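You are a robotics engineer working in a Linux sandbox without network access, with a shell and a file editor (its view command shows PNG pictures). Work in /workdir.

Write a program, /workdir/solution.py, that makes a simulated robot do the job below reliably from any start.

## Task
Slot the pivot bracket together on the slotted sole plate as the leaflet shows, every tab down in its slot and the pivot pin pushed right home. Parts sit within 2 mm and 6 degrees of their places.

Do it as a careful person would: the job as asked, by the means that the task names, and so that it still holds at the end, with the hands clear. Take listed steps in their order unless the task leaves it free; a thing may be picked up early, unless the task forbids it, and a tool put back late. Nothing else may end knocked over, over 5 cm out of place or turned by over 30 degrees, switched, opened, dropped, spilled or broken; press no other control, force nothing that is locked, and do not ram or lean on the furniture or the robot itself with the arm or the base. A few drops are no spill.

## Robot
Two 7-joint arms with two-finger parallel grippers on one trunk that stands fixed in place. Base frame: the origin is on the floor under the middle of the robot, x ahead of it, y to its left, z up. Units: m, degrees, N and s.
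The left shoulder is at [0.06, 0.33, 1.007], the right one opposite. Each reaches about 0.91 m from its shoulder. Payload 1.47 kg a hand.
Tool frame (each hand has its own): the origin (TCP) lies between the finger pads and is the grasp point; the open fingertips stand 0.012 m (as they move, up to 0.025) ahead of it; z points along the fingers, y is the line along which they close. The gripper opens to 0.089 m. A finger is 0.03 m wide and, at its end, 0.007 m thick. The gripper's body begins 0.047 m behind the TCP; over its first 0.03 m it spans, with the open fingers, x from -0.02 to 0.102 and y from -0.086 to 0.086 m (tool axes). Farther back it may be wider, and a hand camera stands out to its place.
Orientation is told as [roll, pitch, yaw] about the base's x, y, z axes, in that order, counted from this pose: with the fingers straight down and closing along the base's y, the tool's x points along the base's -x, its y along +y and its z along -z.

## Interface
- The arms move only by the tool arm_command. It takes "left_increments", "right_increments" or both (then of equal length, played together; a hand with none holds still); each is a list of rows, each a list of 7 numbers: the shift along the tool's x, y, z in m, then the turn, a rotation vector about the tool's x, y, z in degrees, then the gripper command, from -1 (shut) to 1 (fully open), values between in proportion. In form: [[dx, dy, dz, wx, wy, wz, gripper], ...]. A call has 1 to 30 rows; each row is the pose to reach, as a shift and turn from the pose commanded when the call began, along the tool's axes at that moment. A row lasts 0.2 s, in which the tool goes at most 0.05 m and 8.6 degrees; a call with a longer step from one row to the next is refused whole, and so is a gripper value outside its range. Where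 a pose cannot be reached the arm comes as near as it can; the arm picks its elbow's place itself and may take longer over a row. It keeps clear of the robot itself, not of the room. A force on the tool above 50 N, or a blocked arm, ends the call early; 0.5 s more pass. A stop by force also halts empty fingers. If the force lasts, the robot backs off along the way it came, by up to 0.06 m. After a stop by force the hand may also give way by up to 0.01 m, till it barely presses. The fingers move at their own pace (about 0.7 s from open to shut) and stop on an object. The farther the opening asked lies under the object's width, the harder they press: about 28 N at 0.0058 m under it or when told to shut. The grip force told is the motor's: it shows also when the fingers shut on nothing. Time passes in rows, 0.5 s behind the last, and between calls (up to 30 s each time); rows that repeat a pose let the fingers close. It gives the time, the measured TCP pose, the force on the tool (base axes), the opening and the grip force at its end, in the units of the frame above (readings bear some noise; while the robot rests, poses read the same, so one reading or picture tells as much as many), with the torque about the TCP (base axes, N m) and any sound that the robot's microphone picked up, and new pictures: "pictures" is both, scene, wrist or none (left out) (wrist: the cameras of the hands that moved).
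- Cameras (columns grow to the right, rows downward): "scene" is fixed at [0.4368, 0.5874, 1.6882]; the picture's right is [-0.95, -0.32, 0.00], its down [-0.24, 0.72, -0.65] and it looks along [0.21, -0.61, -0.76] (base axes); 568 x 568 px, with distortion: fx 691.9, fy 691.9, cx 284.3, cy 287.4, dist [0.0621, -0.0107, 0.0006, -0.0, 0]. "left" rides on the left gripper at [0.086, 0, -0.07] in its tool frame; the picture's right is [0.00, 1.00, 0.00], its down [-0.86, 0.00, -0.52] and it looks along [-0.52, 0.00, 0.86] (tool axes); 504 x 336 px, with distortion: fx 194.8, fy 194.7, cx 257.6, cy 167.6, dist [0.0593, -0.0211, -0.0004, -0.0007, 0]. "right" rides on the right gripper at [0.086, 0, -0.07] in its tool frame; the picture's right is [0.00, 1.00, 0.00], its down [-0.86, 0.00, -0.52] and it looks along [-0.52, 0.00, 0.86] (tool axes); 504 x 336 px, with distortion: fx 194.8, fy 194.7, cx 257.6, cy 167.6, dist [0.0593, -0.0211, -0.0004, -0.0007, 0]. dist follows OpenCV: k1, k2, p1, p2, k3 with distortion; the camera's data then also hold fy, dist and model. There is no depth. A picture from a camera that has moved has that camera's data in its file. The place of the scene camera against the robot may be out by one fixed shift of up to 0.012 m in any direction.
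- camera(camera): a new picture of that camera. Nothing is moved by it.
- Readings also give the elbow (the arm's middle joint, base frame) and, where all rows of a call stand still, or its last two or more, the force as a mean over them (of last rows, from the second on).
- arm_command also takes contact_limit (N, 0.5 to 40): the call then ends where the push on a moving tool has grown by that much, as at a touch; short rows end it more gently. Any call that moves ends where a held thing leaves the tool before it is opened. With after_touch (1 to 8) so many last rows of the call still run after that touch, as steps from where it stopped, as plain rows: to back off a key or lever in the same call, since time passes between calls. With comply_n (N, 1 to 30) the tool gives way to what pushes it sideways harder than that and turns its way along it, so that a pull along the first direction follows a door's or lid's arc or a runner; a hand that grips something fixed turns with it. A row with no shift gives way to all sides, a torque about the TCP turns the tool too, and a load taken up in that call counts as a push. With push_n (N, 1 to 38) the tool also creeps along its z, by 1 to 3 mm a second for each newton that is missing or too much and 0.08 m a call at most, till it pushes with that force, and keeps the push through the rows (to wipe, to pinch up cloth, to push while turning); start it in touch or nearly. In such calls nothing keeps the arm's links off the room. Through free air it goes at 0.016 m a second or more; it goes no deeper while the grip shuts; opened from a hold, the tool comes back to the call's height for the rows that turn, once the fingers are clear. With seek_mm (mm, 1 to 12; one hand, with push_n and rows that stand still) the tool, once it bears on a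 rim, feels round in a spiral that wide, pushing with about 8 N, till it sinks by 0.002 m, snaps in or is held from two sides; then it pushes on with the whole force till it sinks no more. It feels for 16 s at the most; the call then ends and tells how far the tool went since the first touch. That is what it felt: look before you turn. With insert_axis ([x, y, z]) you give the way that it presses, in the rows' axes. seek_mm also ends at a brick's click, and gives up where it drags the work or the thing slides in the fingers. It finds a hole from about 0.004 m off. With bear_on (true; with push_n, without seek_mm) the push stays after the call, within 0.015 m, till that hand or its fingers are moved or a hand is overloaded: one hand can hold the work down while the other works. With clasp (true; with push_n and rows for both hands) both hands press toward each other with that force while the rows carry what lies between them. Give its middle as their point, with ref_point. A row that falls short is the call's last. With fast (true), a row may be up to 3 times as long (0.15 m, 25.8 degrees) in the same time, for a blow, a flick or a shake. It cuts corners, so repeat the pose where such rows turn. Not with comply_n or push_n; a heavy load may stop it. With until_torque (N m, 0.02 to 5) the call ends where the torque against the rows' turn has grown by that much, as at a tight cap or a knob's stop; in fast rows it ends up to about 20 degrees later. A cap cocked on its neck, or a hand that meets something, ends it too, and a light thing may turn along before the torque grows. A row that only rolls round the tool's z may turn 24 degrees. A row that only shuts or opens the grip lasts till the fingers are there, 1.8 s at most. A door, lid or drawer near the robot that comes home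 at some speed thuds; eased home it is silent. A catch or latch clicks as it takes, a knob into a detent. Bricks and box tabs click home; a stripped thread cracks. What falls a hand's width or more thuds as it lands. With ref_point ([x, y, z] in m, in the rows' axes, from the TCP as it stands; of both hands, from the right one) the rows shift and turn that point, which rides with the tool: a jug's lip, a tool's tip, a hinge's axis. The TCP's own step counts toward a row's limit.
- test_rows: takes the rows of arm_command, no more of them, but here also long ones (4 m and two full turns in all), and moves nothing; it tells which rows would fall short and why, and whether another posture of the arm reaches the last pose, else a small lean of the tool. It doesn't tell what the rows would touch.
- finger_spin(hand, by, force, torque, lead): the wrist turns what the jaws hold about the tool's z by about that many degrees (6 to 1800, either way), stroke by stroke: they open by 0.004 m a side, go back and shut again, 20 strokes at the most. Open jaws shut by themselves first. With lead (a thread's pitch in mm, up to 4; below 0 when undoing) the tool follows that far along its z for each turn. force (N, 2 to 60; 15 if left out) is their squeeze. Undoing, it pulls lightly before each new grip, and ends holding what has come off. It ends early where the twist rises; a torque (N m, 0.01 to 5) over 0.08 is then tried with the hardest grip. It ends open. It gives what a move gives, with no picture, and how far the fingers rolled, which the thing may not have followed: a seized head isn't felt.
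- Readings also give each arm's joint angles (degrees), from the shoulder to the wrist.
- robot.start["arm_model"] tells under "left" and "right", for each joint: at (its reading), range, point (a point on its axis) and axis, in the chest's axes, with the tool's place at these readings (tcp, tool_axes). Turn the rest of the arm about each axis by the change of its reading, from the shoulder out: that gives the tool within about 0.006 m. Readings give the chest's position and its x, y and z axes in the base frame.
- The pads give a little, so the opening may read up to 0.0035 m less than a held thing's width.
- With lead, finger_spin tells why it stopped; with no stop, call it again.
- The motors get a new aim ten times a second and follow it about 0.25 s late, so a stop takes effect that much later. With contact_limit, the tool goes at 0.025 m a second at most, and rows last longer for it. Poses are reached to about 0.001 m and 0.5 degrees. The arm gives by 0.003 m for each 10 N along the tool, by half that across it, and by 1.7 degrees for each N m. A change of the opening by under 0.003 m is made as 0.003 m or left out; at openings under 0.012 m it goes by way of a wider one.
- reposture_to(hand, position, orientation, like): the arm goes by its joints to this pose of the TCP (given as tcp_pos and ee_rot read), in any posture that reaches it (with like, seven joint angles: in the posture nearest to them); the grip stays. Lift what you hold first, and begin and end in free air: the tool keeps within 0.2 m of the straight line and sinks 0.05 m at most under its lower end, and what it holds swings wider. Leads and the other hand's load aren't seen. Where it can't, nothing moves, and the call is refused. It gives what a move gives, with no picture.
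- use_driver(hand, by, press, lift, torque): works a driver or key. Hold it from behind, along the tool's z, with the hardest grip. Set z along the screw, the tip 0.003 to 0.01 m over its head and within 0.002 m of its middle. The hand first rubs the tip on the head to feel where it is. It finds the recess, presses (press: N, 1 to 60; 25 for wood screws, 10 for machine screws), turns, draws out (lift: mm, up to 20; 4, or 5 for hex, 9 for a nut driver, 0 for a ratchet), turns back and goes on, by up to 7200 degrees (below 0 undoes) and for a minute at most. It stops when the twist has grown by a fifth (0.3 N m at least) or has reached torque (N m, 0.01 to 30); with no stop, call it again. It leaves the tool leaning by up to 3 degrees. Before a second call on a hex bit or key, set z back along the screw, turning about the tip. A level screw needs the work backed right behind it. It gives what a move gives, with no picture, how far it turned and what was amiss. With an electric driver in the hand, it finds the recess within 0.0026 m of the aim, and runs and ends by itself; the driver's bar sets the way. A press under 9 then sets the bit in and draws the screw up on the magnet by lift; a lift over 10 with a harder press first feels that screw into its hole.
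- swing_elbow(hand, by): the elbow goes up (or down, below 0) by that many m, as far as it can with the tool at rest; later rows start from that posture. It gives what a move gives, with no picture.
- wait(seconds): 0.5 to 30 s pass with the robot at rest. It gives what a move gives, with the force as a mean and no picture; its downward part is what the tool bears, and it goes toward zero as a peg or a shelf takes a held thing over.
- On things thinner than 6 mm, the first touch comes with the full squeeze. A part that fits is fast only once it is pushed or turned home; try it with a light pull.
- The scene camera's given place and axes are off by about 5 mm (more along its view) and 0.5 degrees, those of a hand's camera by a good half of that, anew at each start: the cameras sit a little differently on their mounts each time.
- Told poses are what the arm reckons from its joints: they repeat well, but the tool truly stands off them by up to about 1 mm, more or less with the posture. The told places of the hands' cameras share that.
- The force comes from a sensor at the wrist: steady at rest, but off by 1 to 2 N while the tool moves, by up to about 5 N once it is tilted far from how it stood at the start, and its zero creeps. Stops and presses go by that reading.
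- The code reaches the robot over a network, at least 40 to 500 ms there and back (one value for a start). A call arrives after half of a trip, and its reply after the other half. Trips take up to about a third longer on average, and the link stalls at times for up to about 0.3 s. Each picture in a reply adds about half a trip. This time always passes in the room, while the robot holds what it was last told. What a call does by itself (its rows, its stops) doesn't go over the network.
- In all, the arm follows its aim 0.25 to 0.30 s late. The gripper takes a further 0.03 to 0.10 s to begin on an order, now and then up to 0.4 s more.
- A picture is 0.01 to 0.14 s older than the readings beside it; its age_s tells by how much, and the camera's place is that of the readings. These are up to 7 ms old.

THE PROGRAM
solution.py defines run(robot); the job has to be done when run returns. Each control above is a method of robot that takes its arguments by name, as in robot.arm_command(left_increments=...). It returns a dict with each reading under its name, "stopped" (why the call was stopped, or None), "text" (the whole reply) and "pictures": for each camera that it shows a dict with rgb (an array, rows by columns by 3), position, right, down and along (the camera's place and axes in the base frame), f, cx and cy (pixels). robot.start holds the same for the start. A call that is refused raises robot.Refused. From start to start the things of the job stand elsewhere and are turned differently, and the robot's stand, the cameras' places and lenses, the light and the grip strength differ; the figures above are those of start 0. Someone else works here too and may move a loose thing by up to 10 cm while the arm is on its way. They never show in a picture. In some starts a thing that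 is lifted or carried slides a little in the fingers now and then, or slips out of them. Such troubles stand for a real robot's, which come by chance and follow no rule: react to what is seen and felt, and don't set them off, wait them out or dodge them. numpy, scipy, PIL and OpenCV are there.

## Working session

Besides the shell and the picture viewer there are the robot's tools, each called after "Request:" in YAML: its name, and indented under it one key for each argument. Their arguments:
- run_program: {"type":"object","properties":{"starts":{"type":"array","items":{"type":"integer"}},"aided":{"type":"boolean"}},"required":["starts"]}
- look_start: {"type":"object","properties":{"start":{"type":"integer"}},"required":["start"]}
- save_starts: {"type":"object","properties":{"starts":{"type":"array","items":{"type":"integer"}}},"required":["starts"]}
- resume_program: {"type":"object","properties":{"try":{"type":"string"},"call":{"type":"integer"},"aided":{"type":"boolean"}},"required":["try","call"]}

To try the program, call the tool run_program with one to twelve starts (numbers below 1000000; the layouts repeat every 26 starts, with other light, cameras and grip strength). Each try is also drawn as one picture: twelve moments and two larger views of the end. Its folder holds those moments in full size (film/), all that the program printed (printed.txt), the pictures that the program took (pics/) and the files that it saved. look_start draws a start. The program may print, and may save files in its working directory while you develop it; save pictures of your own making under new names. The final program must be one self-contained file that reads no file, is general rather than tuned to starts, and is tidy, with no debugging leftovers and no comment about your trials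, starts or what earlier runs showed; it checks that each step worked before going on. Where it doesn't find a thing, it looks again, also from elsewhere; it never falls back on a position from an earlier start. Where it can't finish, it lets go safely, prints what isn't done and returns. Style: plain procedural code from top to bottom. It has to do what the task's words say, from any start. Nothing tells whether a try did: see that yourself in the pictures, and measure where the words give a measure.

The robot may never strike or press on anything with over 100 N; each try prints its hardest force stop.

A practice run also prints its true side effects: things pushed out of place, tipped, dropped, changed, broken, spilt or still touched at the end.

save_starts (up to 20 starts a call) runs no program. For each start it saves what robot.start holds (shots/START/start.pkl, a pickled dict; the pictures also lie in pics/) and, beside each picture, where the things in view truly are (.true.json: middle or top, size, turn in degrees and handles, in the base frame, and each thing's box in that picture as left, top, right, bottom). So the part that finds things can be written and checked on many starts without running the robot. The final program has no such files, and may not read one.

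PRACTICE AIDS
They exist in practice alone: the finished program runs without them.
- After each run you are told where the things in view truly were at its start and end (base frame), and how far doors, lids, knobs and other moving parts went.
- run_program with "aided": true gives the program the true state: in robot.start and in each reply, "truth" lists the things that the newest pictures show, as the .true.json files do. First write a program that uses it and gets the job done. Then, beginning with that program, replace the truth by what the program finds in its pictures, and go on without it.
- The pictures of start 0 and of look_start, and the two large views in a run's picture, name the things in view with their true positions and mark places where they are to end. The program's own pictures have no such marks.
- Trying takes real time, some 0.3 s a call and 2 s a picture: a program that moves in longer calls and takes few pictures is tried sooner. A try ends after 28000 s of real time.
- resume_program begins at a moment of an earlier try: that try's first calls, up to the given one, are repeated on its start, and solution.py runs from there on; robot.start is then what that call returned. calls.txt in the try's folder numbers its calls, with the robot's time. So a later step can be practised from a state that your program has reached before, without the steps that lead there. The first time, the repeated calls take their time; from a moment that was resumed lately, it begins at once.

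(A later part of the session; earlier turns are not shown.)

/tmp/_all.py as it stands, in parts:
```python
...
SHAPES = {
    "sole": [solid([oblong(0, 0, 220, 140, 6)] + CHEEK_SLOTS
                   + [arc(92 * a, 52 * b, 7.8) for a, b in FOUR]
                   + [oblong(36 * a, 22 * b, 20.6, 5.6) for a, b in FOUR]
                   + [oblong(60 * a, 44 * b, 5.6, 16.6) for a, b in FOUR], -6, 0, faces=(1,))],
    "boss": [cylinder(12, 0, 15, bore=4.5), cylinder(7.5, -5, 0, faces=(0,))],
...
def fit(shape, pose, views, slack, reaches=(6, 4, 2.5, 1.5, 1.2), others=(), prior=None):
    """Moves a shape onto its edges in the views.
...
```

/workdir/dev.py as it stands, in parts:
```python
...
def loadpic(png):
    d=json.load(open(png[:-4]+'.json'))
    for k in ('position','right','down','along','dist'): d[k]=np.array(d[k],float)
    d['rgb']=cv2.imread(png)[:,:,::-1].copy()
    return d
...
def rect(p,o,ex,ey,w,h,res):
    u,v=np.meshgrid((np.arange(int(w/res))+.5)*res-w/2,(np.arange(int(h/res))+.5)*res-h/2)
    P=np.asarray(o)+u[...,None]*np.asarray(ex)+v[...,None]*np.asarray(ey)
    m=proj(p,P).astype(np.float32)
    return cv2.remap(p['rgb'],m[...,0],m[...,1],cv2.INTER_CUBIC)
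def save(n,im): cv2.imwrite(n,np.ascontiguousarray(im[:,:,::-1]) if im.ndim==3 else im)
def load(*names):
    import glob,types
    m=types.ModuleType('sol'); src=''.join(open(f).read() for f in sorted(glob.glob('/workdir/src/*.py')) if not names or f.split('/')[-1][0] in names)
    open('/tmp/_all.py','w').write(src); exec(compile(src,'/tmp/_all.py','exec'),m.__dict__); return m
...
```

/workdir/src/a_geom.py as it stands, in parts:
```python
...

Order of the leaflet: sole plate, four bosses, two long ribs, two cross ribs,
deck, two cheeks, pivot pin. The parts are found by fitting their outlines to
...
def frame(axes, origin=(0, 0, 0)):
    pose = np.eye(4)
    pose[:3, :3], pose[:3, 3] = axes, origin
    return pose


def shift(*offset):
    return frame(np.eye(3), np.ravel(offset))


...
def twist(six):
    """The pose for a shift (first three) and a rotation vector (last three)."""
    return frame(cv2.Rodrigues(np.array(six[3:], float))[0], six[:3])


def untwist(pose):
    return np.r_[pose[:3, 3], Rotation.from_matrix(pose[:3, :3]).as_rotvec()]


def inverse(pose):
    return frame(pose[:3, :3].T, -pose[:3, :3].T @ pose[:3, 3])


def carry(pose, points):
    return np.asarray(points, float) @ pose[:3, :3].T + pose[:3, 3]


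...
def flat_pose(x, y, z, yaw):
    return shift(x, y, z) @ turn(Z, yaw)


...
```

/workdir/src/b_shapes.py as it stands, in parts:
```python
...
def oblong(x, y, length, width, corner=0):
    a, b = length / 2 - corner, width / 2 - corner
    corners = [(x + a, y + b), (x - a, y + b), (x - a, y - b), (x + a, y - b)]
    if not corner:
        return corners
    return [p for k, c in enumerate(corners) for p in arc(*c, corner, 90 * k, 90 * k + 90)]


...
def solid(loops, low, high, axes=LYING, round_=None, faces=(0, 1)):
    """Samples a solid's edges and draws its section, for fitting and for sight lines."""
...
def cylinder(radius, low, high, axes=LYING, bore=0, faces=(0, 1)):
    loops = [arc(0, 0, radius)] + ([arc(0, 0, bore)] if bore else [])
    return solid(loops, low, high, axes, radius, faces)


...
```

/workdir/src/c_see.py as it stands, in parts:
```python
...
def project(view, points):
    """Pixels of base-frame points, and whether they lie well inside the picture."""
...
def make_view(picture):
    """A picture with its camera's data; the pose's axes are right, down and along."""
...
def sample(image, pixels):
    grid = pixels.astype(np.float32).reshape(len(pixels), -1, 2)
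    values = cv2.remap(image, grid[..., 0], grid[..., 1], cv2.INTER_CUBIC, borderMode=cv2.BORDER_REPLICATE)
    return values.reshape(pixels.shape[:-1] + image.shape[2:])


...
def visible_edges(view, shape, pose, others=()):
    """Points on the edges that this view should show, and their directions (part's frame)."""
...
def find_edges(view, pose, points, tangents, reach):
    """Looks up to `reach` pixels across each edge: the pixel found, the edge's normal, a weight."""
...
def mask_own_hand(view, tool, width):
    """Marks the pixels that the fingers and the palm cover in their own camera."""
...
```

View /workdir/v/m.png

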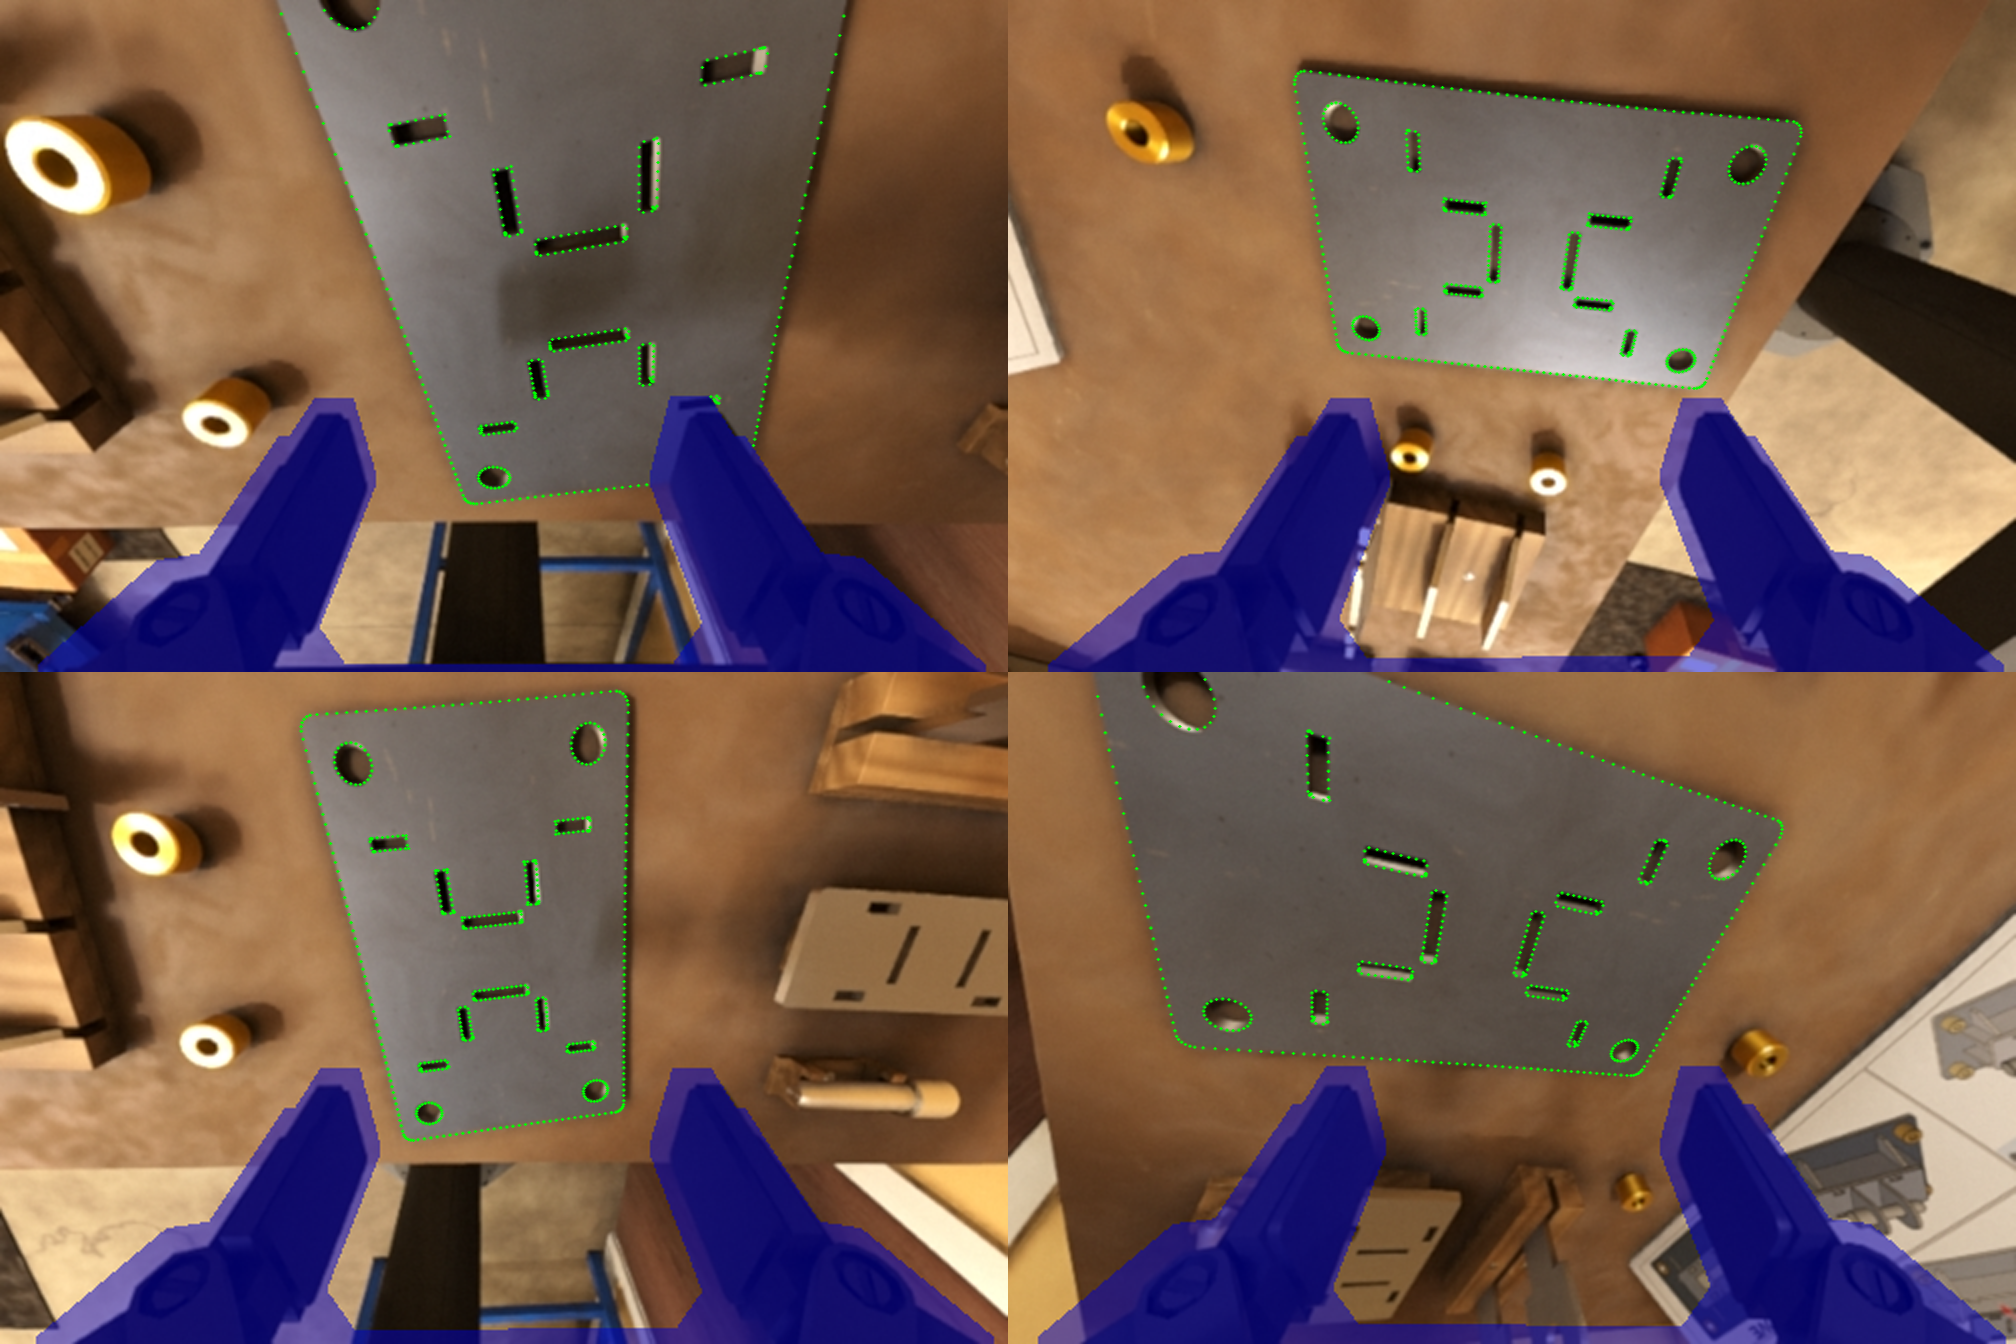

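```bash
cd /workdir; cat > t2.py <<'E'
from dev import *
from scipy.optimize import least_squares
m=load('a','b','c')
out=pickle.load(open('v/he.pkl','rb'))[17:]
U=np.array([1e3]*3+[57.3]*3)
C0=m.frame(np.array([[0,1,0],[-0.8556,0,-0.5176],[-0.5176,0,0.8556]]).T,[0.086,0,-0.07]); C0[:3,:3]=m.Rotation.from_matrix(C0[:3,:3]).as_matrix()
for name,get in (('tcp',lambda o:o[2]),('cam',lambda o:o[1]@m.inverse(C0))):
    def res(x):
        Xc=m.twist(x[:6])@C0; c=m.shift(0.654,-0.064,0.746); W=c@m.twist(x[6:])@m.inverse(c); r=[]
        for o in out:
            A=W@o[0]@m.inverse(Xc); B=get(o); r.append(np.r_[A[:3,3]-B[:3,3],m.untwist(A@m.inverse(B))[3:]]*U)
        return (np.array(r)*[1,1,1,3,3,3]).ravel()
    s=least_squares(res,np.zeros(12)); r=s.fun.reshape(-1,6)/[1,1,1,3,3,3]
    print(name,s.x[:6]*U,s.x[6:]*U,'rms',r.std(0)); 
    if name=='tcp': print(r[2::2])
# per-feature edge bias
L=[p for p in pickle.load(open('runs/005_start18/pics.pkl','rb'))][:7]+[p for p in pickle.load(open('runs/007_start21/pics.pkl','rb')) if 'cmd' in p][18:]
S=m.SHAPES['sole']; acc={}
for i,p in enumerate(L):
    P0=m.flat_pose(0.654,-0.064,0.746,10) if i>6 else m.flat_pose(0.7,-0.016,0.746,-91)
    v=m.make_view(p); tool=m.frame(p['tcp'][1],p['tcp'][0]); m.mask_own_hand(v,tool,0.089)
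    P,q,n=m.fit(S,P0,[v],[5,5,5,1,1,1],(10,6,4,2.5,1.5,1.2,1.2))
    pts,tan=m.visible_edges(v,S,P); f,a,w=m.find_edges(v,P,pts,tan,1.5); px=m.project(v,m.carry(P,pts))[0]
    nrm=np.cross(tan,[0,0,1]); g=((m.project(v,m.carry(P,pts+nrm*1e-4))[0]-px)*a).sum(1)/0.1
    d=((f-px)*a).sum(1)/g
    for q,t,dd,ww,gg in zip(np.abs(pts*1e3),np.abs(tan),d,w,g):
        if ww<0.8 or abs(gg)<1: continue
        k='corner' if q[0]>104 and q[1]>64 else ('outx' if q[0]>109 else 'outy' if q[1]>69 else ('hole' if q[0]>80 else ('cross' if q[0]>50 else 'long' if q[1]>18 else 'cheek')+('X' if t[1]>.5 else 'Y')))
        acc.setdefault(k,[]).append(dd)
for k,v in acc.items(): print(k,len(v),np.percentile(v,[25,50,75]))
E
python3 t2.py
```

```text
tcp [-1.29 -0.81  3.39 -0.31  0.09 -0.07] [ 0.59  0.16  0.42  0.17 -0.01 -0.32] rms [0.33 0.37 0.17 0.14 0.12 0.06]
[[ 0.39  0.01 -0.14 -0.01  0.01 -0.02]
 [ 0.22  0.21 -0.05 -0.14  0.04 -0.04]
 [-0.52 -0.16  0.08  0.01 -0.16 -0.06]
 [-0.35 -0.25  0.13  0.14 -0.21  0.  ]
 [-0.14  0.18 -0.03 -0.09  0.01 -0.03]
 [ 0.22  0.1  -0.36 -0.11  0.05  0.08]
 [ 0.19 -0.29 -0.06  0.11  0.05 -0.04]
 [-0.25 -0.97  0.14  0.29 -0.04  0.19]
 [ 0.13 -0.27  0.27  0.19 -0.03  0.04]]
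cam [-1.46 -0.9   4.03 -0.32  0.05  0.09] [ 1.05 -0.48  0.16  0.18  0.04 -0.46] rms [0.49 0.41 0.53 0.13 0.11 0.07]
outx 418 [-0.05  0.    0.06]
corner 153 [-0.25 -0.15 -0.04]
outy 1130 [-0.04  0.02  0.1 ]
cheekX 810 [-0.34 -0.19 -0.07]
cheekY 120 [-0.44 -0.31 -0.07]
hole 988 [-0.2  -0.03  0.09]
longY 962 [-0.86 -0.34 -0.04]
longX 228 [-0.61 -0.42 -0.1 ]
crossY 212 [-0.4  -0.24 -0.02]
crossX 764 [-0.48 -0.28 -0.1 ]/workdir/t2.py:25: RuntimeWarning: divide by zero encountered in divide
  d=((f-px)*a).sum(1)/g
```

```bash
cd /workdir; cat > t3.py <<'E'
from dev import *
from scipy.optimize import least_squares
m=load('a','b','c')
L=pickle.load(open('runs/005_start18/pics.pkl','rb'))
def V(p):
    v=m.make_view(p); tool=m.frame(p['tcp'][1],p['tcp'][0]); m.mask_own_hand(v,tool,0.089); return v,tool
# camera mounts from known things
P0=m.flat_pose(0.7,-0.016,0.746,-91); Xs=[]
for p in L[:7]:
    v,tool=V(p); P,q,n=m.fit(m.SHAPES['sole'],P0,[v],[5,5,5,1,1,1],(10,6,4,2.5,1.5,1.2)); Xs.append(m.inverse(tool)@P0@m.inverse(P)@v['pose'])
XL=Xs[0]@m.twist(np.mean([m.untwist(m.inverse(Xs[0])@x) for x in Xs],0))
D0=m.flat_pose(0.67,-0.29,0.762,-90); Xs=[]
for i in (14,15,17):
    v,tool=V(L[i]); P,q,n=m.fit(m.SHAPES['deck'],D0,[v],[5,5,5,.5,.5,1],(10,6,4,2.5,1.5,1.2)); Xs.append(m.inverse(tool)@D0@m.inverse(P)@v['pose']); print(q,n,Xs[-1][:3,3]*1e3)
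XR=Xs[0]@m.twist(np.mean([m.untwist(m.inverse(Xs[0])@x) for x in Xs],0))
vs=[]
for i,p in enumerate(L):
    v,tool=V(p); v['pose']=tool@(XL if i<12 else XR); vs.append(v)
pickle.dump(vs,open('v/vs18.pkl','wb'))
def plane(v,c,w,h,res,ex=(0,-1,0),ey=(-1,0,0)):
    u,t=np.meshgrid((np.arange(round(w/res))+.5)*res-w/2,(np.arange(round(h/res))+.5)*res-h/2)
    px,ok=m.project(v,np.array(c)+u[...,None]*ex+t[...,None]*ey); im=m.sample(v['rgb'],px)*ok[...,None]
    im=np.clip(im,0,255).astype(np.uint8).copy()
    for k in range(-20,21):
        x=int(w/2/res+k*0.01/res); y=int(h/2/res+k*0.01/res); c_=(0,255,255) if k%5 else (255,0,0)
        cv2.line(im,(x,0),(x,8),c_); cv2.line(im,(0,y),(8,y),c_)
    return im
a=np.hstack([plane(vs[i],(0.685,0.195,0.756),0.2,0.22,0.2/600) for i in (7,9,10)])
b=np.hstack([plane(vs[13],(0.584,-0.29,0.764),0.12,0.05,0.12/900),plane(vs[14],(0.584,-0.29,0.764),0.12,0.05,0.12/900)])
c=np.hstack([plane(vs[i],(0.765,-0.29,0.766),0.2,0.1,0.2/600) for i in (16,17,15)])
save('v/m.png',np.vstack([a,b,c]))
E
python3 t3.py
```

```text
0.7712244751275539 361 [ 87.02   1.47 -70.81]
0.8243378332481434 280 [ 87.25   1.9  -70.43]
0.7860782887021456 384 [ 88.11   4.68 -70.64]
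```

View /workdir/v/m.png

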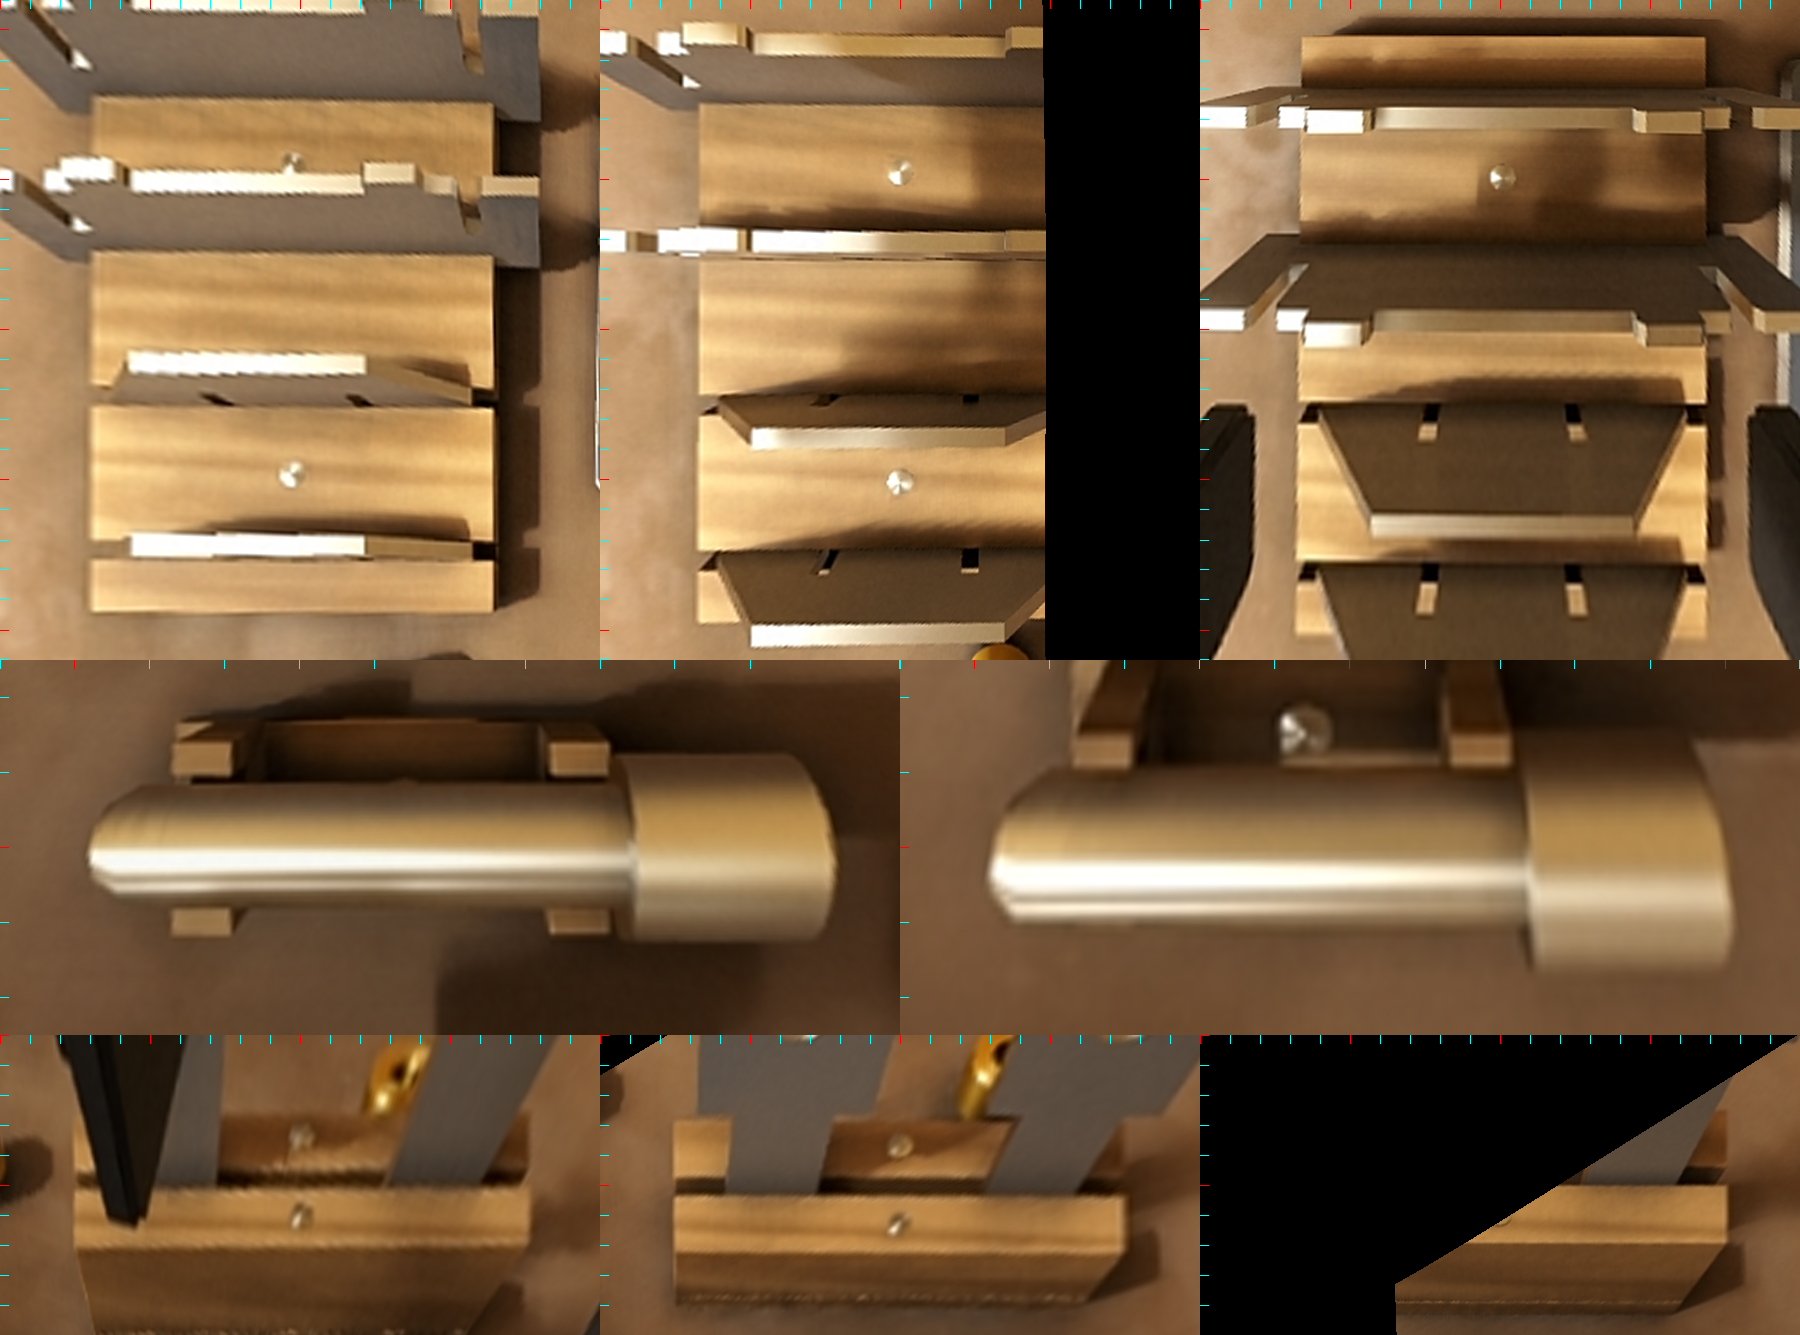

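```bash
cd /workdir; cat > t4.py <<'E'
from dev import *
import itertools
m=load('a','b','c')
vs=pickle.load(open('v/vs18.pkl','rb'))
def ribrack(L,W,H,g=3):
    e=[-W/2,-75-g,-75+g,-25-g,-25+g,25-g,25+g,75-g,75+g,W/2]
    return [m.solid([m.oblong(0,(e[i]+e[i+1])/2,L,e[i+1]-e[i])],0,H,faces=(1,)) for i in range(0,10,2)]
ribs=[(m.SHAPES[n],m.flat_pose(x,0.195,0.751,-90)) for n,x in (('cross rib',.61),('cross rib',.66),('long rib',.71),('long rib',.76))]
for s,p in ribs:
    P,q,n=m.fit(s,p,vs[7:12],[3,3,3,2,2,2],others=ribs+[(ribrack(130,190,20),m.flat_pose(.685,.195,.74,-90))]); print(m.untwist(m.inverse(p)@P)*[1e3,1e3,1e3,57,57,57],q,n)
R=[]
for L,W,H in itertools.product((128,130,132,134),(186,188,190,192),(20,)):
    P,q,n=m.fit(ribrack(L,W,H),m.flat_pose(.685,.195,.74,-90),vs[7:12],[2,2,3,0,0,0],others=ribs); R.append((round(q,3),L,W,(P[:3,3]*1e3).round(1)))
print(sorted(R,key=lambda r:-r[0])[:3])
ch=[(m.SHAPES['cheek'],m.flat_pose(.765,y,0.796,-90)) for y in (-.247,-.333)]
def cr(L,W,H,g=3): return [m.solid([m.oblong(0,s*(W/2+g)/2,L,W/2-g)],0,H) for s in (1,-1)]
R=[]
for L,W,H in itertools.product((146,148,150,152),(42,44,46),(24,26,28)):
    P,q,n=m.fit(cr(L,W,H),m.flat_pose(.765,-.29,.74,-90),vs[15:18],[2,2,.5,0,0,0],others=ch); R.append((round(q,3),L,W,H,(P[:3,3]*1e3).round(1)))
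print(sorted(R,key=lambda r:-r[0])[:3])
R=[]
for a,b,r in itertools.product((64,65,66,67),(23,24,25,26),(12,)):
    S=[m.cylinder(8,-a,0,m.END_ON,faces=(0,)),m.cylinder(r,0,b,m.END_ON)]
    P,q,n=m.fit(S,m.flat_pose(.584,-.312,.764,-90),vs[12:18],[3,2,2,0,1,1]); R.append((round(q,3),a,b,(P[:3,3]*1e3).round(1)))
print(sorted(R,key=lambda r:-r[0])[:3])
# room: right wall, table edges, leaflet in the scene pictures
ims=[]
for s in (2,7,10,4):
    p=loadpic(f'shots/{s}/pics/000_scene.png'); im=rect(p,[0.8,-0.1,0.74],[0,-1,0],[-1,0,0],1.3,0.9,0.0015).copy()
    for k in range(-7,6): x=int((0.65-0.1-k*0.1)/0.0015); cv2.line(im,(x,0),(x,15),(255,0,0)); cv2.putText(im,'%.1f'%(k*.1),(x-12,28),0,0.4,(255,0,0))
    for k in range(4,13): y=int((0.45+0.8-k*0.1)/0.0015); cv2.line(im,(0,y),(15,y),(255,0,0)); cv2.putText(im,'%.1f'%(k*.1),(16,y+4),0,0.4,(255,0,0))
    ims.append(im)
save('v/m.png',np.vstack([np.hstack(ims[:2]),np.hstack(ims[2:])]))
E
python3 t4.py
```

```text
[ 0.55  1.47 -0.01  0.78  1.8  -0.66] 0.6413143947871286 564
[ 0.25  1.7   1.02  0.19  0.84 -0.57] 0.5869270162935355 627
[-0.14  2.03 -0.17  0.13  0.22 -0.31] 0.677689500922699 557
[ 0.27  2.16 -0.38 -0.37  0.2  -0.64] 0.6541748123555678 486
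[(np.float64(0.635), 132, 192, array([686.9, 194.2, 739.4])), (np.float64(0.618), 130, 190, array([686.2, 194.9, 740.2])), (np.float64(0.616), 128, 192, array([687.1, 194.3, 741.6]))]
[(np.float64(0.725), 150, 44, 28, array([ 763. , -289.4,  739.8])), (np.float64(0.718), 152, 44, 28, array([ 767.8, -290.5,  737.6])), (np.float64(0.715), 148, 44, 28, array([ 762.5, -289.6,  740.3]))]
[(np.float64(0.601), 64, 23, array([ 584.4, -312.7,  762.7])), (np.float64(0.6), 67, 23, array([ 584.4, -312.6,  762.8])), (np.float64(0.599), 66, 23, array([ 584.4, -312.6,  762.8]))]
```

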